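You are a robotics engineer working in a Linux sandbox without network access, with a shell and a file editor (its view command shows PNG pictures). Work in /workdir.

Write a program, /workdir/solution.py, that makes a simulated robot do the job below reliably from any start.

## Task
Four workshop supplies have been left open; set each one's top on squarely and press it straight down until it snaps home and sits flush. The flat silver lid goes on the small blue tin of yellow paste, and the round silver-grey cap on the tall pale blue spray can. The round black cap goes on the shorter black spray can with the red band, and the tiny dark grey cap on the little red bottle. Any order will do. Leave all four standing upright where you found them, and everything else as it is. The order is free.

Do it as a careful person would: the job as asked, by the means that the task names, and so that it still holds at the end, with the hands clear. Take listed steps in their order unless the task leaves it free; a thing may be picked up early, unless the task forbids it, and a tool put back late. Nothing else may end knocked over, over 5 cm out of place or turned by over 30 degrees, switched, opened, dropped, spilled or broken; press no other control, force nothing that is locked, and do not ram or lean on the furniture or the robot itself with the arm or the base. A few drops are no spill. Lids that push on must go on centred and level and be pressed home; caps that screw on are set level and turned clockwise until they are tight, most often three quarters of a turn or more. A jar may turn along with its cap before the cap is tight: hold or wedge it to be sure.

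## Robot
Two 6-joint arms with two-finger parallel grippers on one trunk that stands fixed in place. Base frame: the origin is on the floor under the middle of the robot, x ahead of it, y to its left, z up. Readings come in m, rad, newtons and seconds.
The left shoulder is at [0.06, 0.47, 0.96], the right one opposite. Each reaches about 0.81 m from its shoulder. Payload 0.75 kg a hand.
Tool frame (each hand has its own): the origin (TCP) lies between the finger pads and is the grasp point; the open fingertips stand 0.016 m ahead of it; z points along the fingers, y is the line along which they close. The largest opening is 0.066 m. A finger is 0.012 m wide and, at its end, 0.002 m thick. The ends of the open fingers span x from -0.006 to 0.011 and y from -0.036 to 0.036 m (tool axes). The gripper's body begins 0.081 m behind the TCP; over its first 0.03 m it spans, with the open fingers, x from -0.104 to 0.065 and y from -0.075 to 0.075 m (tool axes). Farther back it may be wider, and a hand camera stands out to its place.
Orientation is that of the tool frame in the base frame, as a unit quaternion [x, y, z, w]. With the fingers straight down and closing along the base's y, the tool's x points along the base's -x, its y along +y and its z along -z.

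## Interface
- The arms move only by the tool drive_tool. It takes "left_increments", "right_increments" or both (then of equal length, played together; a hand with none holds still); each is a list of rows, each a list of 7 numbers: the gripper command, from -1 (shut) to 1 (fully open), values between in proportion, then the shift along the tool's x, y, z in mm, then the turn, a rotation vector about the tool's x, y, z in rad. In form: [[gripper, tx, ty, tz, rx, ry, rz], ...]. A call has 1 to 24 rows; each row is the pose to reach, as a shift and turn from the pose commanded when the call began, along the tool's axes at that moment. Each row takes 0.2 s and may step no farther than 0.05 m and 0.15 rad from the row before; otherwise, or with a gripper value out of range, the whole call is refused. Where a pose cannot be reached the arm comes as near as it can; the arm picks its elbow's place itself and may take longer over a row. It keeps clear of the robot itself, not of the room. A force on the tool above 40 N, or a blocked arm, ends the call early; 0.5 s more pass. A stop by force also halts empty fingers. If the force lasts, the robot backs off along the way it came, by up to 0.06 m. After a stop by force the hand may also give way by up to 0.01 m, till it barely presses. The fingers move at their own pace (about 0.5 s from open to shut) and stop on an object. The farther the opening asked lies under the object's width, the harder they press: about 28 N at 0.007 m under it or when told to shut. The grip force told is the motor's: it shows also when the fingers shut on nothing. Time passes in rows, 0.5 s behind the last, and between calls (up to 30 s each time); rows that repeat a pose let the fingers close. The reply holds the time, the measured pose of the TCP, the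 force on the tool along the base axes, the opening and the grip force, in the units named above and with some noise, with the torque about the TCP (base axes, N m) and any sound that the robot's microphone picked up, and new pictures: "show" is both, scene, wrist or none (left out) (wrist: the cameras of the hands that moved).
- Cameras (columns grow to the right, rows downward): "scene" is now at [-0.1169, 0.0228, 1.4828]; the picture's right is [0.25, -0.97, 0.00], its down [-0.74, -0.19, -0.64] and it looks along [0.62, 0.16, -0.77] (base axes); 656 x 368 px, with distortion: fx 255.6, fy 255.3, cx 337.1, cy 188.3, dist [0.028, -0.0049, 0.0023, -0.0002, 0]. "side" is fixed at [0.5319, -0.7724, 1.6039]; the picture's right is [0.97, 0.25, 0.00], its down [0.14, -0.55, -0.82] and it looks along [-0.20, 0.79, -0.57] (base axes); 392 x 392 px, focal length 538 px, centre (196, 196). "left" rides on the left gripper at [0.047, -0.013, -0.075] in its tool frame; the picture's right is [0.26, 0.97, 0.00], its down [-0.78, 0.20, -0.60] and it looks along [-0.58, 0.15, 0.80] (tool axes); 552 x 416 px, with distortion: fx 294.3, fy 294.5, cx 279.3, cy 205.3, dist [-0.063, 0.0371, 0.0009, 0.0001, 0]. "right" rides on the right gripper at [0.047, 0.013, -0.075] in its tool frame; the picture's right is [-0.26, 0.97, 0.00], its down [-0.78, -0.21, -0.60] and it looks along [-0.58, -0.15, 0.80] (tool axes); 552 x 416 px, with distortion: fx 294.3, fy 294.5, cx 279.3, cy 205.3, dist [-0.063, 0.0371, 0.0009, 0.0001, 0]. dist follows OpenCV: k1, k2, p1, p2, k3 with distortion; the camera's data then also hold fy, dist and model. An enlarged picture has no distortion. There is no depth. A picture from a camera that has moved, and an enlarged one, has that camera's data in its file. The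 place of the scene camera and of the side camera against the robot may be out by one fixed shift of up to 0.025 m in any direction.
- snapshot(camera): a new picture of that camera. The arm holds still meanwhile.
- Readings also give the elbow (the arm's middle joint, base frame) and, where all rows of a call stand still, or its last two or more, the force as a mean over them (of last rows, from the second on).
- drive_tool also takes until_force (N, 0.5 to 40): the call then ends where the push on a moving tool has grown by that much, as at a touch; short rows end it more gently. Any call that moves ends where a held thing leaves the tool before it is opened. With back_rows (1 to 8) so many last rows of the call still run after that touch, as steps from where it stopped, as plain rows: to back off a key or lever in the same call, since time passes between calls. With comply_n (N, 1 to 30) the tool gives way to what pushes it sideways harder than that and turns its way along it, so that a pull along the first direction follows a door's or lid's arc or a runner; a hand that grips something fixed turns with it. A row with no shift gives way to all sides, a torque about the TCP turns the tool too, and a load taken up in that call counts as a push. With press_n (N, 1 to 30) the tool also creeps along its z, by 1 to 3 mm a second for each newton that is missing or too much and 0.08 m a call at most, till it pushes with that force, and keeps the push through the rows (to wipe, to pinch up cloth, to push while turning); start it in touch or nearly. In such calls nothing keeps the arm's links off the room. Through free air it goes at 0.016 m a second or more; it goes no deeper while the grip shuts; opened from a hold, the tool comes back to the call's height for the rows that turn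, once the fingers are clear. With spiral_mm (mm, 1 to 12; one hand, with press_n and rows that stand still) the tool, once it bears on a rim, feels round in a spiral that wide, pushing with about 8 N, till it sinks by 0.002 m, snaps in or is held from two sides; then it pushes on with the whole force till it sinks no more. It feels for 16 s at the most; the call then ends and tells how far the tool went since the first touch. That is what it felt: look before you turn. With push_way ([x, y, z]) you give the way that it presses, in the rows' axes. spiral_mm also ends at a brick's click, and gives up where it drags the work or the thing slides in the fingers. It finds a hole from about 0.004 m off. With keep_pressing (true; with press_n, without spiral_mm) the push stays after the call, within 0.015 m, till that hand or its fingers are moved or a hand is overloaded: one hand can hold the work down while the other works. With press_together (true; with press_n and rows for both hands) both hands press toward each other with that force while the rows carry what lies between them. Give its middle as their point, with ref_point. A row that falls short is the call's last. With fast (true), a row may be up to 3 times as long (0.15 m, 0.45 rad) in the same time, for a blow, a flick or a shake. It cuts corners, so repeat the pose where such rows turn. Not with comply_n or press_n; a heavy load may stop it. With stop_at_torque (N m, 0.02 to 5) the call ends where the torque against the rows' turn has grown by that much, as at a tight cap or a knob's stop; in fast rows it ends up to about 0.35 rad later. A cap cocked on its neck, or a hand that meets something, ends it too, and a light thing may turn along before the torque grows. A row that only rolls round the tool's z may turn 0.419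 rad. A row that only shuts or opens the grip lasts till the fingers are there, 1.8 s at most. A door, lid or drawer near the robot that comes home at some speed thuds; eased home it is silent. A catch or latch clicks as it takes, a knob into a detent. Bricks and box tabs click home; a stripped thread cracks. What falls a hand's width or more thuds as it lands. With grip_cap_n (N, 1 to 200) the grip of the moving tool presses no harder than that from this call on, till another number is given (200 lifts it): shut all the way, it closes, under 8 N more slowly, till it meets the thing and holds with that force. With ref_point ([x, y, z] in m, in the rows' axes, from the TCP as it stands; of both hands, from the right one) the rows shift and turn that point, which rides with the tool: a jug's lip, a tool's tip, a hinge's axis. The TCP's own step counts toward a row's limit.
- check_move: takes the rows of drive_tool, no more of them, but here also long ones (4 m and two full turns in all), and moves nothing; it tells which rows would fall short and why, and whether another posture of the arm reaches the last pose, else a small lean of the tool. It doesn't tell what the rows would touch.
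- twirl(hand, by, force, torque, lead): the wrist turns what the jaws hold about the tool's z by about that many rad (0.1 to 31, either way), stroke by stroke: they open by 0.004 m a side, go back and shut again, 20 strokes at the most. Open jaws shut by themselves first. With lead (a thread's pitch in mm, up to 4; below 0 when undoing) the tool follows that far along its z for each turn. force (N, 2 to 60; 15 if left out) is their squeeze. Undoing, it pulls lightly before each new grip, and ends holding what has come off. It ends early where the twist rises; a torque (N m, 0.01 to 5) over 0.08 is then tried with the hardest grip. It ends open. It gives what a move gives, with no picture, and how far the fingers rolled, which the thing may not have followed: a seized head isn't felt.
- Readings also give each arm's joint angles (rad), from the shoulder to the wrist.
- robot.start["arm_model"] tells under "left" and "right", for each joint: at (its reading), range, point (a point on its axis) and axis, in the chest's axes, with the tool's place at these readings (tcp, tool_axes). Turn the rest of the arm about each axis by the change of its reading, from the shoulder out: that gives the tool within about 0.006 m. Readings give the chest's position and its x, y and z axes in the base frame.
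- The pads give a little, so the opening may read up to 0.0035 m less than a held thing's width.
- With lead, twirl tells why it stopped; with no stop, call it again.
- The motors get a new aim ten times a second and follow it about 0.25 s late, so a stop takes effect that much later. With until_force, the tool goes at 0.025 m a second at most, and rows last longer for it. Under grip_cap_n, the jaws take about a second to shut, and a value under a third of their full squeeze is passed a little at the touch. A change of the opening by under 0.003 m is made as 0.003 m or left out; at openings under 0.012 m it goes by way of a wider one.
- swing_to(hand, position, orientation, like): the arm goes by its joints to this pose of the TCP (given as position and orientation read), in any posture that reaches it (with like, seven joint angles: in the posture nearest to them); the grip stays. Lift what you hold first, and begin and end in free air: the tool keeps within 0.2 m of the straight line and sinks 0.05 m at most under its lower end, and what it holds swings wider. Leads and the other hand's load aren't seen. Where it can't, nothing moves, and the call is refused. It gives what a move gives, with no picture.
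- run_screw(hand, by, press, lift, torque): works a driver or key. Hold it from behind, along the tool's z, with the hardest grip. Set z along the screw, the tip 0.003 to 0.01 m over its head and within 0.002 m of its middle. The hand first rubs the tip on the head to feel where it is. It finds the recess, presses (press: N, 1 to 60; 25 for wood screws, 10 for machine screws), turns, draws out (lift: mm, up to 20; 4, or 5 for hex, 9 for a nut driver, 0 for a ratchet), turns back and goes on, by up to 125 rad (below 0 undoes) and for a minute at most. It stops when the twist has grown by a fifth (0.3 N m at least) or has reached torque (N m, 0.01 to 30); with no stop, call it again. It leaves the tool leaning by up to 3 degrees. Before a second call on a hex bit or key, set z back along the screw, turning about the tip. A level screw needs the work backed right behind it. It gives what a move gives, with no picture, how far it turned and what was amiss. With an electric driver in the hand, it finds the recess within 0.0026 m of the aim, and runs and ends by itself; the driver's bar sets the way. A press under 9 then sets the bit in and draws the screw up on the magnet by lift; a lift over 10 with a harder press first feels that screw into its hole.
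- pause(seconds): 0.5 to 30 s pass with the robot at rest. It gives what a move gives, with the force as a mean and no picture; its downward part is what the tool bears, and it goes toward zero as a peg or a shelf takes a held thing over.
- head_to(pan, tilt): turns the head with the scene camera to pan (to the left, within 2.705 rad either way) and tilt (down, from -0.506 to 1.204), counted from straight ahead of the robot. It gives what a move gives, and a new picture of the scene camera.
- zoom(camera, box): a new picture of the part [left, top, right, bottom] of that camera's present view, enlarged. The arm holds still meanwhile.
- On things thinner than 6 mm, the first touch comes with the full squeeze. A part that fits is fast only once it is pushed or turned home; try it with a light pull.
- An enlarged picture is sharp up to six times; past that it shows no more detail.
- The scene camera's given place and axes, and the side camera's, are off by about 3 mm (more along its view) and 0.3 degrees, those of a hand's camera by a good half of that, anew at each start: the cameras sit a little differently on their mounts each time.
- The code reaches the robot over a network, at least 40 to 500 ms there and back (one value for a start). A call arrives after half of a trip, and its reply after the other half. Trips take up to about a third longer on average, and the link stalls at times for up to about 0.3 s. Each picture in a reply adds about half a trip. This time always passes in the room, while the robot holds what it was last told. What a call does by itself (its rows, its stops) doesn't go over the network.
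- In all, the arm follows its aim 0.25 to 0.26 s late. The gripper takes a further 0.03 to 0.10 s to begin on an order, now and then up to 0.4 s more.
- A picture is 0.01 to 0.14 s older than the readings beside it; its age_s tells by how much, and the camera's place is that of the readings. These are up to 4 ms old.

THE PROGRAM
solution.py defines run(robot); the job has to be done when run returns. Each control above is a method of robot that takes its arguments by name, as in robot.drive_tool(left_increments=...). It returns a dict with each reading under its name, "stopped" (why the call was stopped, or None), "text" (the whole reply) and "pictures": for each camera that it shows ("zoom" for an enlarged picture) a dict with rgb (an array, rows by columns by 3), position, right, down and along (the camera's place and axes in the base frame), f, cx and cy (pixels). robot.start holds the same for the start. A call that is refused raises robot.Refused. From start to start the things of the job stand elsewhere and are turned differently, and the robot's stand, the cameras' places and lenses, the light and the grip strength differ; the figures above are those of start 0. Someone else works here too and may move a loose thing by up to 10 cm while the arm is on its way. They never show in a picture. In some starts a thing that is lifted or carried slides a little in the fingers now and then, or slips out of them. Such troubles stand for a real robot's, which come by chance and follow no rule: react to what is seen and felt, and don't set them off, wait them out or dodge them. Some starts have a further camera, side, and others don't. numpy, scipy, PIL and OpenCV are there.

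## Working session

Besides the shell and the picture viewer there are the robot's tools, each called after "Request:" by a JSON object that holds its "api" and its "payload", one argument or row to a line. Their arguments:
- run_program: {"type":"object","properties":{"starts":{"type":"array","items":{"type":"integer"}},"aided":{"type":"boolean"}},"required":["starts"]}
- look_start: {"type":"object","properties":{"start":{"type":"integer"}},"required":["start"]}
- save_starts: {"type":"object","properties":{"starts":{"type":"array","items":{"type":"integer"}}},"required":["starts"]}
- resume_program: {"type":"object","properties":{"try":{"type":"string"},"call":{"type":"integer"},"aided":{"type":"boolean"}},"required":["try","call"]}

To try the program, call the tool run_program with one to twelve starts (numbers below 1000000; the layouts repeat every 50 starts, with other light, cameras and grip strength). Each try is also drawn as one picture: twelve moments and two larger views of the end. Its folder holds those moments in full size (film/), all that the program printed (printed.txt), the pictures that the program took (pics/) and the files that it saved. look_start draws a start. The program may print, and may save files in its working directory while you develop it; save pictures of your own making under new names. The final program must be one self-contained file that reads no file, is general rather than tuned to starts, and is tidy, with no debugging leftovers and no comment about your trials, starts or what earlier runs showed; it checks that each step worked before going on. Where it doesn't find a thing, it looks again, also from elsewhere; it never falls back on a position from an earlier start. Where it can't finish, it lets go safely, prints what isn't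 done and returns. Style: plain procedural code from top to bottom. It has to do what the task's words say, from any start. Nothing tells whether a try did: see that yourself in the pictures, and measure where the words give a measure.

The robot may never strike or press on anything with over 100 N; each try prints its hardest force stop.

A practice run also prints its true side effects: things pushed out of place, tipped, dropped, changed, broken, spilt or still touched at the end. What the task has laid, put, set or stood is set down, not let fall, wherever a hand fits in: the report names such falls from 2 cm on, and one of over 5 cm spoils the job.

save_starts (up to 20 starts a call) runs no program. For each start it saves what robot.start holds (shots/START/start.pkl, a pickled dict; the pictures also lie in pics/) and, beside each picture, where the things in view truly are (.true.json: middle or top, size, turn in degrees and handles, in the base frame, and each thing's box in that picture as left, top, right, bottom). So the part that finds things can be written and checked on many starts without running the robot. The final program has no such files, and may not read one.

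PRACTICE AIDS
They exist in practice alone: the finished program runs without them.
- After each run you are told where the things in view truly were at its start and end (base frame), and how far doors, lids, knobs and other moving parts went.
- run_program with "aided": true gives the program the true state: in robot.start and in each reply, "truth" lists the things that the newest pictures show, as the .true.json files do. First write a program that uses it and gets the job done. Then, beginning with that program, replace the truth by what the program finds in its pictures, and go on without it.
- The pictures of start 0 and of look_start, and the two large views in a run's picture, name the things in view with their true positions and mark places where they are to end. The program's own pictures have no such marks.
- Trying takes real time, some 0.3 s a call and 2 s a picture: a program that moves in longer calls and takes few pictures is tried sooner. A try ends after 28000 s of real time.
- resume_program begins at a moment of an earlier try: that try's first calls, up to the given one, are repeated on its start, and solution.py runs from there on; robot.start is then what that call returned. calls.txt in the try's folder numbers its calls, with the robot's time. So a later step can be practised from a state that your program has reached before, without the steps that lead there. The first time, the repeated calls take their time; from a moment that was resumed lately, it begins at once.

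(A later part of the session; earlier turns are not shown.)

```bash
cd /workdir && ls && wc -l src/*.py && cat mk.py core.py probe1.py && cat src/p1_geom.py src/p2_calib.py
```

```text
__pycache__
cal6.pkl
core.py
dev.py
job6.pkl
loc0.pkl
loc6.pkl
mk.py
mont.py
pics
probe1.py
rr.py
runs
shapes_dev.py
shots
solution.py
src
start0
t1.py
t10.py
t11.py
t12.py
t13.py
t14.py
t15.py
t16.py
t17.py
t18.py
t19.py
t2.py
t3.py
t4.py
t5.py
t6.py
t7.py
t8.py
t9.py
tab.py
truth.py
v
viz.py
  186 src/p1_geom.py
  173 src/p2_calib.py
  107 src/p3_shapes.py
  121 src/p4_find.py
  155 src/p5_motion.py
  134 src/p6_plan.py
  876 total
import glob,sys
def source(): return ''.join(open(f).read() for f in sorted(glob.glob('/workdir/src/p*.py')))
if __name__=='__main__':
    s=source()
    for f in sys.argv[1:]: s+='\n\n'+open(f).read()
    open('/workdir/solution.py','w').write(s)
import mk,pickle,json,time,glob,sys
exec(compile(mk.source(),'core_src','exec'))
np.set_printoptions(precision=2,suppress=True,linewidth=170)
def offline(start):
    st=pickle.load(open(f'/workdir/shots/{start}/start.pkl','rb'))
    job=SimpleNamespace(arms={h:describe_arm(st,h) for h in HANDS},errors=np.zeros(48),spread=np.diag(np.array(SCENE_SPREAD+ARM_SPREAD*2)**2))
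    for a in job.arms.values(): a.calibrated_at=np.zeros(6)
    return job
def fix(p,**kw): return dict(p,cx=p['cx']-.5,cy=p['cy']-.5,**kw)
def run(robot):
    import pickle, time
    np.set_printoptions(precision=1,suppress=True,linewidth=170)
    job=SimpleNamespace(robot=robot,arms={h:describe_arm(robot.start,h) for h in HANDS},errors=np.zeros(48),spread=np.diag(np.array(SCENE_SPREAD+ARM_SPREAD*2)**2))
    note(job,robot.start)
    log=open('log.txt','w')
    def print(*a): log.write(' '.join(map(str,a))+'\n'); log.flush()
    for arm in job.arms.values(): arm.aim=arm.q
    for arm in job.arms.values():
        travel(job,arm,[parked(arm)]); print(arm.name,(arm.q-parked(arm))*1000)
    job.survey=take_survey(job); mark_bare_bench(job,job.survey)
    pics=[]
    global hand_picture,travel_
    hp=hand_picture
    def hand_picture(job,arm):
        a=true_tool(job,arm); p=hp(job,arm); d=difference(true_tool(job,arm),a); pics.append(p)
        print(arm.name,p['calibrated'],d[:3]/MM,d[3:]/DEG,'scene',job.errors[:3]/MM,'lead',(arm.aim-arm.q-trail(arm,arm.q,arm.way))*1000,arm.way)
        return p
    for arm in job.arms.values(): calibrate_arm(job,arm)
    job.robot=None; job.reply=None; del job.survey['grey']; job.survey['bare']=job.survey['bare'].astype(bool)
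    pickle.dump((job,pics),open('job.pkl','wb'))
import itertools
from types import SimpleNamespace

import cv2
import numpy as np
from numpy.linalg import inv, norm
from scipy.spatial import ConvexHull
from scipy.spatial.transform import Rotation

MM = 0.001
DEG = np.pi / 180
BENCH = 0.9  # height of the bench top; the calibration takes up any difference
UP = np.array([0.0, 0.0, 1.0])
HANDS = ("left", "right")


# ---------------------------------------------------------------- geometry

def unit(v):
    return v / norm(v, axis=-1, keepdims=True)


def turn(vector):
    return cv2.Rodrigues(np.array(vector, float))[0]


def turn_vector(rotation):
    return Rotation.from_matrix(rotation).as_rotvec()


def pose(rotation, place):
    frame = np.eye(4)
    frame[:3, :3], frame[:3, 3] = rotation, place
    return frame


def nudged(frame, change):
    """The frame shifted by change[:3] and turned about its origin by change[3:]."""
    return pose(turn(change[3:]) @ frame[:3, :3], frame[:3, 3] + change[:3])


def shifted(frame, shift):
    return pose(frame[:3, :3], frame[:3, 3] + shift)


def difference(frame, other):
    """The change that takes other to frame."""
    return np.r_[frame[:3, 3] - other[:3, 3], turn_vector(frame[:3, :3] @ other[:3, :3].T)]


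def placed(frame, points):
    return points @ frame[:3, :3].T + frame[:3, 3]


def standing(x, y, yaw=0.0):
    return pose(turn(UP * yaw), (x, y, BENCH))


def lean(frame):
    return np.arccos(np.clip(frame[2, 2], -1, 1))


def given_camera(picture):
    axes = np.array([picture["right"], picture["down"], picture["along"]]).T
    return pose(turn(turn_vector(axes)), picture["position"])


def project(picture, camera, points):
    seen = (points - camera[:3, 3]) @ camera[:3, :3]
    depth = np.maximum(seen[..., 2], 1e-4)
    x, y = seen[..., 0] / depth, seen[..., 1] / depth
    if "dist" in picture:
        k1, k2, p1, p2, k3 = picture["dist"]
        r2 = np.minimum(x * x + y * y, 3.0)
        gain = 1 + r2 * (k1 + r2 * (k2 + r2 * k3))
        x, y = (x * gain + 2 * p1 * x * y + p2 * (r2 + 2 * x * x),
                y * gain + p1 * (r2 + 2 * y * y) + 2 * p2 * x * y)
    return np.stack([picture["cx"] + picture["f"] * x,
                     picture["cy"] + picture.get("fy", picture["f"]) * y], -1)


def sight_lines(picture):
    """The line of sight of every pixel, in the camera's own axes."""
    rows, columns = picture["rgb"].shape[:2]
    pixels = np.stack(np.meshgrid(np.arange(columns), np.arange(rows)), -1).astype(float)
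    lens = np.array([[picture["f"], 0, picture["cx"]],
                     [0, picture.get("fy", picture["f"]), picture["cy"]], [0, 0, 1]])
    flat = cv2.undistortPoints(pixels.reshape(-1, 1, 2), lens, np.array(picture.get("dist", [0.0] * 5)))
    return np.dstack([flat.reshape(rows, columns, 2), np.ones((rows, columns))])


def on_bench(camera, lines):
    ways = lines @ camera[:3, :3].T
    return camera[:3, 3] + ways * ((BENCH - camera[2, 3]) / np.minimum(ways[..., 2:], -1e-3))


def in_picture(picture, pixels, border=0):
    rows, columns = picture["rgb"].shape[:2]
    return np.all((pixels >= border) & (pixels <= np.array([columns, rows]) - 1 - border), -1)


def sample(image, pixels):
    pixels = pixels.astype(np.float32)
    return cv2.remap(image, pixels[..., 0], pixels[..., 1], cv2.INTER_LINEAR)


def slopes(function, size, step=1e-5):
    """The derivatives at zero of a function of a vector, along a new last axis."""
    here = function(np.zeros(size))
    return np.stack([(function(change * step) - here) / step for change in np.eye(size)], -1)


# ---------------------------------------------------------------- the arms' kinematics

def about_y(angle):
    c, s, o = np.cos(angle), np.sin(angle), np.zeros_like(angle)
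    return np.stack([c, o, s, o, o + 1, o, -s, o, c], -1).reshape(np.shape(angle) + (3, 3))


def about_z(angle):
    c, s, o = np.cos(angle), np.sin(angle), np.zeros_like(angle)
    return np.stack([c, -s, o, s, c, o, o, o, o + 1], -1).reshape(np.shape(angle) + (3, 3))


def describe_arm(start, hand):
    """Link lengths, limits and camera mount of one arm, with its state for the control."""
    model, joints = start["arm_model"][hand], [0, 1, 3, 4, 5, 6]
    chest = np.array(start["chest position"])
    shoulder, elbow, wrist = (chest + model["point"][k] for k in (1, 3, 5))
    tool = pose(turn(turn_vector(np.array(model["tool_axes"]).T)), chest + model["tcp"])
    mirror = np.sign(model["axis"][0][2])
    signs = np.array([mirror, 1, 1, mirror, 1, mirror])
    joint_angles = signs * np.array(model["at"])[joints]
    upper = (elbow - shoulder) @ about_z(joint_angles[0])
    return SimpleNamespace(
        name=hand, shoulder=shoulder, limits=np.array(model["range"])[joints],
        lengths=(norm(upper), norm(wrist - elbow), norm(tool[:3, 3] - wrist)),
        bend=np.arctan2(upper[0], upper[2]) - joint_angles[1],
        mount=inv(tool) @ given_camera(start["pictures"][hand]),
        errors=np.arange(21) + 6 + 21 * HANDS.index(hand),
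        aim=None, way=np.array([0, 1.0, 0, 0, 0, 0]), opening=0.066, held=None, calibrated_at=joint_angles)


def links(arm, q):
    """Elbow, wrist, tool axes and tool point for joint angles of any leading shape."""
    waist = about_z(q[..., 0])
    elbow = arm.shoulder + arm.lengths[0] * (waist @ about_y(q[..., 1] + arm.bend))[..., 2]
    forearm = waist @ about_y(q[..., 1] + q[..., 2])
    wrist = elbow + arm.lengths[1] * forearm[..., 2]
    axes = forearm @ about_z(q[..., 3]) @ about_y(q[..., 4]) @ about_z(q[..., 5])
    return elbow, wrist, axes, wrist + arm.lengths[2] * axes[..., 2]


def forward(arm, q):
    return pose(*links(arm, q)[2:])


def jacobian(arm, q):
    elbow, wrist, axes, tip = links(arm, q)
    across = about_z(q[0])[:, 1]
    hinges = np.array([UP, across, across, unit(wrist - elbow), axes @ about_z(-q[5])[:, 1], axes[:, 2]])
    points = np.array([arm.shoulder, arm.shoulder, elbow, wrist, wrist, wrist])
    return np.vstack([np.cross(hinges, tip - points).T, hinges.T])


def inverse(arm, frames):
    """Joint angles for tool frames of any leading shape; the elbow is straight where out of reach."""
    upper, fore, hand = arm.lengths
    wrist = frames[..., :3, 3] - hand * frames[..., :3, 2] - arm.shoulder
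    waist = np.arctan2(wrist[..., 1], wrist[..., 0])
    elbow = np.arccos(np.clip((np.sum(wrist ** 2, -1) - upper ** 2 - fore ** 2) / (2 * upper * fore), -1, 1))
    slope = (np.arctan2(norm(wrist[..., :2], axis=-1), wrist[..., 2])
             - np.arctan2(fore * np.sin(elbow), upper + fore * np.cos(elbow)))
    rest = np.swapaxes(about_z(waist) @ about_y(slope + elbow), -1, -2) @ frames[..., :3, :3]
    return np.stack([waist, slope - arm.bend, elbow + arm.bend,
                     np.arctan2(rest[..., 1, 2], rest[..., 0, 2]),
                     np.arccos(np.clip(rest[..., 2, 2], -1, 1)),
                     np.arctan2(rest[..., 2, 1], -rest[..., 2, 0])], -1)


def weight_torques(arm, q):
    """About what the shoulder, the elbow and the wrist bear of the arm's own weight (N m)."""
    elbow, wrist, _, tip = links(arm, q)
    out = about_z(q[0])[:, 0]
    upper, fore, hand = (elbow - arm.shoulder) @ out, (wrist - elbow) @ out, (tip - wrist) @ out
    return np.array([20 * upper + 12 * fore + 2.5 * hand, 12 * fore + 2.5 * hand, 2.5 * hand])


# ---------------------------------------------------------------- calibration
# One Kalman state holds the scene camera's error (6 numbers) and, for each arm, its joints'
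# offsets (6), its sag (3), its camera's seat (6) and a rest that drifts as the arm travels (6).
# It is measured by matching the bench's grain in a hand's picture with the survey picture.

SCENE_SPREAD = [15 * MM] * 3 + [0.35 * DEG] * 3
ARM_SPREAD = ([0.008] * 3 + [0.04] * 3 + [0.001, 0.002, 0.01] + [2 * MM] * 3 + [0.25 * DEG] * 3
              + [2 * MM, 2 * MM, 4 * MM] + [0.1 * DEG] * 3)
DRIFT = np.array([0.4 * MM] * 3 + [0.06 * DEG] * 3)  # for each root of a radian travelled


def tool_error(arm, errors, q):
    """The true tool frame in the axes of the one that is read."""
    bent = q + errors[:6]
    bent[[1, 2, 4]] += errors[6:9] * (weight_torques(arm, q) - (6.0, 3.5, 0.0))
    return inv(forward(arm, q)) @ nudged(forward(arm, bent), errors[15:])


def true_tool(job, arm):
    return arm.read @ tool_error(arm, job.errors[arm.errors], arm.q)


def true_camera(job, picture, errors=None):
    errors = job.errors if errors is None else errors
    arm = picture["arm"]
    if arm is None:
        return nudged(given_camera(picture), errors[:6])
    return picture_tool(picture, errors) @ nudged(arm.mount, errors[arm.errors][9:15])


def picture_tool(picture, errors):
    arm = picture["arm"]
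    return given_camera(picture) @ inv(arm.mount) @ tool_error(arm, errors[arm.errors], picture["q"])


def log_grey(picture):
    return np.log(picture["rgb"].astype(np.float32).mean(2) + 5)


def grain(grey, valid, blur):
    weight = valid.astype(np.float32)
    fine, coarse = (cv2.GaussianBlur(grey * weight, (0, 0), s) / (cv2.GaussianBlur(weight, (0, 0), s) + 1e-6)
                    for s in (blur, 5 * blur))
    return np.tanh((fine - coarse) / 0.04) * weight


def match_patches(expected, valid, seen, half, search):
    """Where patches of the expected picture lie in the one seen, and how sharply in each direction."""
    seen = cv2.copyMakeBorder(seen, search, search, search, search, cv2.BORDER_CONSTANT, value=0)
    found = []
    for v in range(half, expected.shape[0] - half, half + 2):
        for u in range(half, expected.shape[1] - half, half + 2):
            patch = np.s_[v - half:v + half + 1, u - half:u + half + 1]
            if valid[patch].mean() < 0.85:
                continue
            window = seen[v - half:v + half + 1 + 2 * search, u - half:u + half + 1 + 2 * search]
            scores = cv2.matchTemplate(window, expected[patch], cv2.TM_CCOEFF_NORMED)
            _, best, _, (i, j) = cv2.minMaxLoc(scores)
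            if best < 0.45 or min(i, j) == 0 or max(i, j) == 2 * search:
                continue
            near = scores[j - 1:j + 2, i - 1:i + 2].astype(float)
            skew = (near[0, 2] + near[2, 0] - near[0, 0] - near[2, 2]) / 4
            curve = np.array([[2 * best - near[1, 0] - near[1, 2], skew], [skew, 2 * best - near[0, 1] - near[2, 1]]])
            sharp, ways = np.linalg.eigh(curve)
            if sharp[0] > 1e-4:
                rest = np.linalg.solve(curve, [near[1, 2] - near[1, 0], near[2, 1] - near[0, 1]]) / 2
                there = np.array([u + i - search, v + j - search]) + np.clip(rest, -1, 1)
                found.append(((u, v), there, (ways * np.sqrt(sharp / sharp[1])).T))
    return [np.array(column) for column in zip(*found)]


def robust_update(misses, slope, spread, tolerance):
    """Kalman step for pixel misses among which many are wrong: (change, new spread, number that agree)."""
    random, trust = np.random.default_rng(0), inv(spread)
    change, support = None, -1
    for _ in range(250):
        few = random.choice(len(misses), 3, replace=False)
        rows = slope[few].reshape(6, -1)
        guess = spread @ rows.T @ np.linalg.solve(rows @ spread @ rows.T + np.eye(6) * tolerance ** 2, misses[few].ravel())
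        score = np.exp(-0.5 * np.sum((misses - slope @ guess) ** 2, 1) / tolerance ** 2).sum() - 0.1 * guess @ trust @ guess
        if change is None or score > support:
            change, support = guess, score
    rows = slope.reshape(2 * len(misses), -1)
    for _ in range(10):
        left = np.sum((misses - slope @ change) ** 2, 1) / tolerance ** 2
        weighted = rows.T * np.repeat(1 / (1 + left) ** 2, 2) / tolerance ** 2
        after = inv(trust + weighted @ rows)
        change = after @ weighted @ misses.ravel()
    return change, after, int(np.sum(left < 2))


def calibrate(job, picture):
    """Refine the calibration by one picture of a hand's camera; False if it shows too little bench."""
    arm, survey = picture["arm"], job.survey
    drifting = arm.errors[15:]
    job.spread[drifting, drifting] += DRIFT ** 2 * np.abs(picture["q"] - arm.calibrated_at).sum()
    arm.calibrated_at = picture["q"]
    lines, grey, errors = sight_lines(picture), log_grey(picture), job.errors
    for blur, half, search, tolerance in ((1.6, 22, 50, 4.0), (1.1, 16, 8, 1.5), (1.0, 16, 3, 0.8)):
        camera, scene = true_camera(job, picture, errors), true_camera(job, survey, errors)
        spots = on_bench(camera, lines)
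        there = project(survey, scene, spots)
        valid = ((sample(survey["bare"], there) > 0.99) & in_picture(survey, there)
                 & (norm(spots - camera[:3, 3], axis=-1) < 5 * (camera[2, 3] - BENCH)))
        matches = match_patches(grain(sample(survey["grey"], there), valid, blur), valid,
                                grain(grey, np.ones_like(valid), blur), half, search)
        if not matches or len(matches[0]) < 12:
            return False
        pixels, seen, sharpness = matches
        scene_lines = (spots[pixels[:, 1], pixels[:, 0]] - scene[:3, 3]) @ scene[:3, :3]

        def expected(change):
            marks = on_bench(true_camera(job, survey, errors + change), scene_lines)
            return np.einsum("nij,nj->ni", sharpness, project(picture, true_camera(job, picture, errors + change), marks) - seen)

        slope = slopes(expected, len(errors))
        misses = slope @ (errors - job.errors) - expected(0 * errors)
        change, spread, agreeing = robust_update(misses, slope, job.spread, tolerance)
        errors = job.errors + change
    if agreeing < max(15, 0.5 * len(misses)):
        return False
    before, after = true_camera(job, survey), true_camera(job, survey, errors)
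    for thing in job.things.values():
        if thing.frame is not None:
            foot = np.r_[thing.frame[:2, 3], BENCH]
            thing.frame = shifted(thing.frame, on_bench(after, placed(inv(before), foot)) - foot)
    job.errors, job.spread = errors, (spread + spread.T) / 2
    return True


# ---------------------------------------------------------------- the survey picture

SURVEY_FOCUS = 1400.0


def stitched(tiles):
    """Enlarged pictures of one view, joined into one."""
    low = np.min([-np.array([t["cx"], t["cy"]]) / t["f"] for t in tiles], 0) * SURVEY_FOCUS
    high = np.max([(np.array(t["rgb"].shape[1::-1]) - 1 - (t["cx"], t["cy"])) / t["f"] for t in tiles], 0) * SURVEY_FOCUS
    size = tuple((high - low).astype(int))
    total, weight = np.zeros(size[::-1] + (3,), np.float32), np.zeros(size[::-1], np.float32)
    for tile in tiles:
        scale = SURVEY_FOCUS / tile["f"]
        warp = np.array([[scale, 0, -low[0] - scale * tile["cx"]], [0, scale, -low[1] - scale * tile["cy"]]])
        ramps = [np.clip(np.minimum(np.arange(n), np.arange(n)[::-1]) - 2, 0, 30) for n in tile["rgb"].shape[:2]]
        share = cv2.warpAffine(np.outer(*ramps).astype(np.float32), warp, size)
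        total += share[..., None] * cv2.warpAffine(tile["rgb"].astype(np.float32), warp, size, flags=cv2.INTER_CUBIC)
        weight += share
    covered = weight > 0
    total[covered] /= weight[covered, None]
    total[~covered] = np.median(total[covered][::50], 0)
    return dict(tiles[0], rgb=np.clip(total + 0.5, 0, 255).astype(np.uint8), covered=covered,
                f=SURVEY_FOCUS, cx=-low[0], cy=-low[1], arm=None)


def bench_colour(job, picture):
    """The bench's colour in a picture: the median over the part of it where the work stands."""
    spots = np.stack(np.meshgrid(np.arange(0.4, 0.7, 0.004), np.arange(-0.45, 0.45, 0.004), [BENCH]), -1).reshape(-1, 3)
    pixels = project(picture, true_camera(job, picture), spots)
    pixels = pixels[in_picture(picture, pixels)].astype(int)
    colours = picture["rgb"][pixels[:, 1], pixels[:, 0]] if len(pixels) > 30 else picture["rgb"].reshape(-1, 3)
    return np.median(colours, 0).astype(np.float32) + 5


def mark_bare_bench(job, survey):
    """Note which pixels of the survey show the bench top itself."""
    colour = np.log((cv2.medianBlur(survey["rgb"], 9).astype(np.float32) + 5) / bench_colour(job, survey))
    plain = (np.abs(colour.mean(2)) < 0.42) & (np.ptp(colour, axis=2) < 0.2) & survey["covered"]
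    _, labels, sizes, _ = cv2.connectedComponentsWithStats(cv2.erode(plain.astype(np.uint8), np.ones((7, 7))))
    survey["bare"] = (labels == 1 + np.argmax(sizes[1:, cv2.CC_STAT_AREA])).astype(np.float32)
    survey["grey"] = log_grey(survey)
```

```bash
cd /workdir && cat src/p3_shapes.py src/p4_find.py
```

```text
# ---------------------------------------------------------------- the things' shapes

def ring(z, half_length, half_width, corner):
    angles = (np.arange(32) + 0.5) * np.pi / 16
    way = np.c_[np.cos(angles), np.sin(angles)]
    return np.c_[corner * way + np.sign(way) * (half_length - corner, half_width - corner), np.full(32, z)]


def solid(points):
    """A convex part from points in mm: its faces' planes, and its edges with the two faces beside each."""
    points = np.unique(np.round(points, 9), axis=0) * MM
    hull = ConvexHull(points)
    faces = np.c_[np.repeat(np.arange(hull.nsimplex), 3), hull.neighbors.ravel()]
    ends = hull.simplices[:, [[1, 2], [0, 2], [0, 1]]].reshape(-1, 2)
    flatness = np.prod(hull.equations[faces, :3], 1).sum(1)
    real = (faces[:, 0] < faces[:, 1]) & (flatness < 0.99999)
    return SimpleNamespace(points=points, planes=np.unique(np.round(hull.equations, 7), axis=0),
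                           edges=points[ends[real]], sides=hull.equations[faces[real]], sharp=flatness[real] < 0.9)


def lathe(*profile):
    return solid(np.vstack([ring(z, radius, radius, radius) for radius, z in profile]))


def rounded_box(length, width, low, high, radius):
    rings = []
    for angle in np.linspace(0, np.pi / 2, 7):
        corner, rise = radius * np.sin(angle), radius * (1 - np.cos(angle))
        rings += [ring(z, length / 2 - radius + corner, width / 2 - radius + corner, corner)
                  for z in (low + rise, high - rise)]
    return solid(np.vstack(rings))


def plate(length, width, low, high):
    return solid(np.vstack([ring(z, length / 2, width / 2, 0) for z in (low, high)]))


def finger(side):
    """A finger with a small margin, in tool axes with its pad at y = 0."""
    sections = ((16.5, -3, 9.5, 3), (5, -7, 13, 11), (-55, -26, 32, 27), (-70, -26, 28, 27))
    return solid(np.array([(x, side * y, z) for z, back, front, thick in sections
                           for x in (back, front) for y in (-0.8, thick)]))


FINGERS = {side: finger(side) for side in (-1, 1)}


def hidden(eye, points, part):
    """Which points the part hides from the eye, all in the part's own axes."""
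    start = part.planes[:, :3] @ eye + part.planes[:, 3] + 0.2 * MM
    rate = (points - eye) @ part.planes[:, :3].T
    crossing = -start / np.where(rate == 0, 1e-12, rate)
    return np.where(rate < 0, crossing, 0).max(1) < np.minimum(np.where(rate >= 0, crossing, 1).min(1), 1)


def outline(picture, camera, thing, frame, blockers, count):
    """About count points (in the thing's axes) on its visible edges, with their normals in the picture."""
    eye, edges = placed(inv(frame), camera[:3, 3]), []
    for part in thing.parts:
        facing = (part.sides @ np.r_[eye, 1] > 0).sum(1)
        edges.append(part.edges[(facing == 1) | (facing == 2) & part.sharp])
    edges = np.vstack(edges)
    reach = np.r_[0, np.cumsum(norm(np.cross(edges[:, 1] - edges[:, 0], unit(edges[:, 0] - eye)), axis=1))]
    index, share = np.divmod(np.interp((np.arange(count) + 0.5) / count * reach[-1], reach, np.arange(len(reach))), 1)
    first, last = edges[index.astype(int)].transpose(1, 0, 2)
    points = first + share[:, None] * (last - first)
    pixels = project(picture, camera, placed(frame, points))
    along = project(picture, camera, placed(frame, points + 1e-4 * unit(last - first))) - pixels
    seen = in_picture(picture, pixels, 4) & (norm(along, axis=1) > 0)
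    for part, place in [(part, frame) for part in thing.parts] + blockers:
        if seen.any():
            seen[seen] = ~hidden(placed(inv(place), camera[:3, 3]), placed(inv(place) @ frame, points[seen]), part)
    return points[seen], unit(along[seen][:, ::-1] * (1, -1))


# ---------------------------------------------------------------- fitting shapes to pictures

def edge_map(picture, blur=0):
    """Edges as vectors at twice their normal's angle; all clear edges count about alike."""
    maps = picture.setdefault("edges", {})
    if not maps:
        smooth = cv2.GaussianBlur(picture["rgb"].astype(np.float32), (0, 0), 1.1)
        dx, dy = cv2.Sobel(smooth, -1, 1, 0), cv2.Sobel(smooth, -1, 0, 1)
        energy = (dx * dx + dy * dy).sum(2)
        level = cv2.GaussianBlur(energy, (0, 0), 3) + 2 * np.median(energy[::4, ::4]) + 10
        maps[0] = np.dstack([(dx * dx - dy * dy).sum(2), 2 * (dx * dy).sum(2)]) / level[..., None]
    if blur not in maps:
        maps[blur] = cv2.GaussianBlur(maps[0], (0, 0), blur) * np.sqrt(1 + blur ** 2)
    return maps[blur]


def edge_strength(edges, pixels, normals):
    doubled = np.stack([normals[..., 0] ** 2 - normals[..., 1] ** 2, 2 * normals[..., 0] * normals[..., 1]], -1)
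    return np.sum(sample(edges, pixels) * doubled, -1)


def nearest_edges(picture, pixels, normals, reach):
    """How far along each normal the likeliest edge lies (pixels), and how clear it is (0 to 1)."""
    steps = np.arange(-np.ceil(2 * reach) - 1, np.ceil(2 * reach) + 2)
    profile = edge_strength(edge_map(picture), pixels[:, None] + steps[:, None] * normals[:, None], normals[:, None])
    before, here, after = profile[:, :-2], profile[:, 1:-1], profile[:, 2:]
    clear = np.clip(here / 1.5, 0, 1) * (here > before) * (here >= after)
    best = np.arange(len(pixels)), np.argmax(clear * np.exp(-0.5 * (steps[1:-1] / reach) ** 2), 1)
    rest = (after - before)[best] / np.maximum(2 * (2 * here - before - after)[best], 1e-6)
    return steps[1:-1][best[1]] + np.clip(rest, -0.5, 0.5), clear[best]


def fit(job, picture, thing, frame, blockers, pivot, spread, reaches=(5, 3, 2, 1.5, 1.5)):
    """Move a frame till the thing's edges lie on the picture's: (frame, share of its edges that agree).

    The spread tells how far it may shift along and turn about the axes of the pivot."""
    camera, change, relative = true_camera(job, picture), np.zeros(6), inv(pivot) @ frame
    for reach in reaches:
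        points, normals = outline(picture, camera, thing, frame, blockers, 300)
        if len(points) < 40:
            return frame, 0.0

        def across(more):
            moved = pivot @ nudged(np.eye(4), change + more) @ relative
            return np.sum(project(picture, camera, placed(moved, points)) * normals, 1)

        offsets, clear = nearest_edges(picture, project(picture, camera, placed(frame, points)), normals, reach)
        slope, step, trust = slopes(across, 6), np.zeros(6), 1 / np.square(spread)
        for width in reach * np.array([2, 1, 0.7, 0.6, 0.6]):
            weighted = slope.T * clear / (1 + ((offsets - slope @ step) / width) ** 2) ** 2 / 20
            step = np.linalg.solve(weighted @ slope + np.diag(trust), weighted @ offsets - trust * change)
        change = change + step
        frame = pivot @ nudged(np.eye(4), change) @ relative
    return frame, np.mean(clear * np.exp(-0.5 * ((offsets - slope @ step) / 1.2) ** 2))


def pixels_per_metre(job, picture, place):
    return picture["f"] / norm(place - true_camera(job, picture)[:3, 3])


def scan(job, picture, thing, frame, shifts, blockers):
    """How well the thing's outline matches the picture at each shift from the frame."""
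    camera = true_camera(job, picture)
    points, normals = outline(picture, camera, thing, frame, blockers, 100)
    if len(points) < 20:
        return np.zeros(len(shifts))
    edges = edge_map(picture, int(np.clip(pixels_per_metre(job, picture, frame[:3, 3]) * 0.8 * MM, 2, 6)))
    pixels = project(picture, camera, placed(frame, points) + shifts[:, None])
    return np.clip(edge_strength(edges, pixels, normals), -0.5, 2).mean(1)


def likeness(job, picture, thing, points):
    """How far the picture has the thing's own colour at these points (0 to 1)."""
    if "tints" not in picture:
        picture["tints"] = np.log((cv2.blur(picture["rgb"], (7, 7)).astype(np.float32) + 5) / bench_colour(job, picture))
    pixels = project(picture, true_camera(job, picture), points)
    red, green, blue = sample(picture["tints"], pixels[None])[0].T
    return in_picture(picture, pixels) * np.clip(0.5 + np.min(thing.tint(red, green, blue), 0) / 0.3, 0, 1)


def blockers_of(job, picture, thing):
    """The parts that may stand between the camera and the thing, each with its frame."""
    parts = [(part, other.frame) for other in job.things.values() for part in other.parts
             if other is not thing and other.frame is not None]
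    if picture["arm"]:
        tool = picture_tool(picture, job.errors)
        parts += [(FINGERS[side], shifted(tool, tool[:3, 1] * side * picture["gap"] / 2)) for side in (-1, 1)]
    return parts


STANDING_SPREAD = np.array([10 * MM, 10 * MM, 1 * MM, 0.1 * DEG, 0.1 * DEG, 10 * DEG])


def search(job, picture, thing, low, high):
    """The best place for the thing standing on the bench within a rectangle: (frame, score from 0 to 1)."""
    blockers, found, cell = blockers_of(job, picture, thing), [], 50 * MM
    for x, y in itertools.product(np.arange(low[0], high[0], cell), np.arange(low[1], high[1], cell)):
        spots = np.stack(np.meshgrid(np.arange(x, min(x + cell, high[0]), 1.5 * MM),
                                     np.arange(y, min(y + cell, high[1]), 1.5 * MM), BENCH), -1).reshape(-1, 3)
        spots = spots[np.mean([likeness(job, picture, thing, spots + point) for point in thing.swatch[::7]], 0) > 0.4]
        if len(spots):
            frames = [standing(*spots.mean(0)[:2], yaw) for yaw in np.arange(thing.yaws) * np.pi / thing.yaws]
            scores = np.array([scan(job, picture, thing, frame, spots - frame[:3, 3], blockers) for frame in frames])
            yaw, spot = np.unravel_index(scores.argmax(), scores.shape)
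            found.append((scores.max(), pose(frames[yaw][:3, :3], spots[spot])))
    best, camera = (None, 0.0), true_camera(job, picture)
    job.dbg=[]
    for _, frame in sorted(found, key=lambda entry: -entry[0])[:8]:
        frame, score = fit(job, picture, thing, frame, blockers, frame, STANDING_SPREAD)
        visible, whole = (len(outline(picture, camera, thing, frame, parts, 100)[0]) for parts in (blockers, []))
        score *= np.sqrt(visible / max(whole, 40)) * likeness(job, picture, thing, placed(frame, thing.swatch)).mean()
        job.dbg.append((round(float(_),2),round(float(score),2),(frame[:2,3]*1000).round()))
        if score > best[1]:
            best = frame, score
    return best


def describe_things():
    """The four supplies and their tops, large ones first; lengths in mm.

    A tint lists what is positive where a picture has the thing's colour, from the logarithms
    of red, green and blue against the bench's."""
    def thing(name, parts, bulk, yaws, swatch_height, tint):
        size = np.vstack([part.points for part in parts]).max(0)
        swatch = np.vstack([ring(swatch_height * MM, 1, 1, 1)[::2] * (*share * size[:2], 1) for share in (0.8, 0.5)])
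        return name, SimpleNamespace(name=name, parts=parts, bulk=np.array(bulk) * MM, height=bulk[-1][1] * MM,
                                     yaws=yaws, swatch=swatch, tint=tint, frame=None)

    def button(top):
        return lathe((7.4, top - 11.3), (7.4, top - 1), (6.4, top))

    things = dict([
        thing("blue can", [lathe((32, 0), (32, 153.4)), lathe((32, 153.4), (32, 156), (25.8, 166), (16.4, 174)),
                           lathe((16.4, 174), (16.4, 177)), button(192)], [(32, 163), (20, 177), (8, 192)],
              1, 120, lambda r, g, b: (g - 0.35, b - r + 0.25)),
        thing("black can", [lathe((25, 0), (25, 123.8), (21.1, 125.9)), lathe((21.1, 125.9), (16.1, 144)), button(159)],
              [(25, 126), (19, 144), (8, 159)], 1, 90, lambda r, g, b: (0.45 - np.minimum(r, g),)),
        thing("tin", [plate(56, 32, 16.85, 16.9)], [(35, 17)], 30, 17, lambda r, g, b: (g - 0.4, g - b - 0.25)),
        thing("bottle", [rounded_box(22, 16, 0, 40.2, 5), lathe((3.55, 40.2), (1.3, 50))], [(12, 40), (4, 50)],
              10, 36, lambda r, g, b: (r - 0.3, r - g - 0.1)),
        thing("silver cap", [lathe((25, 0), (25, 35), (22, 38))], [(25, 38)], 1, 38, lambda r, g, b: (g - 0.2,)),
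        thing("black cap", [lathe((23, 0), (23, 35), (20.1, 38))], [(23, 38)], 1, 38, lambda r, g, b: (0.25 - g,)),
        thing("lid", [plate(64.8, 40.8, 4.3, 4.35)], [(37, 5)], 30, 5, lambda r, g, b: (g - 0.35, 0.4 - np.abs(r - b))),
        thing("tiny cap", [lathe((8, 0), (7, 14))], [(8, 14)],
              1, 14, lambda r, g, b: (0.75 - g, g + 0.15, 0.4 - np.abs(r - b)))])
    for name, base, seat, width, tip_height, grip_height, pitch in (
            ("silver cap", "blue can", 162, 50, 15, 35, 30), ("black cap", "black can", 126, 46, 15, 35, 30),
            ("lid", "tin", 14, 42, 0.3, 3, 0), ("tiny cap", "bottle", 40, 15.5, 3, 11, 15)):
        vars(things[name]).update(base=things[base], seat=seat * MM, width=width * MM, opening=min(width + 18, 66) * MM,
                                  tip_height=tip_height * MM, grip_height=grip_height * MM, pitch=pitch * DEG, done=False)
    return things
```

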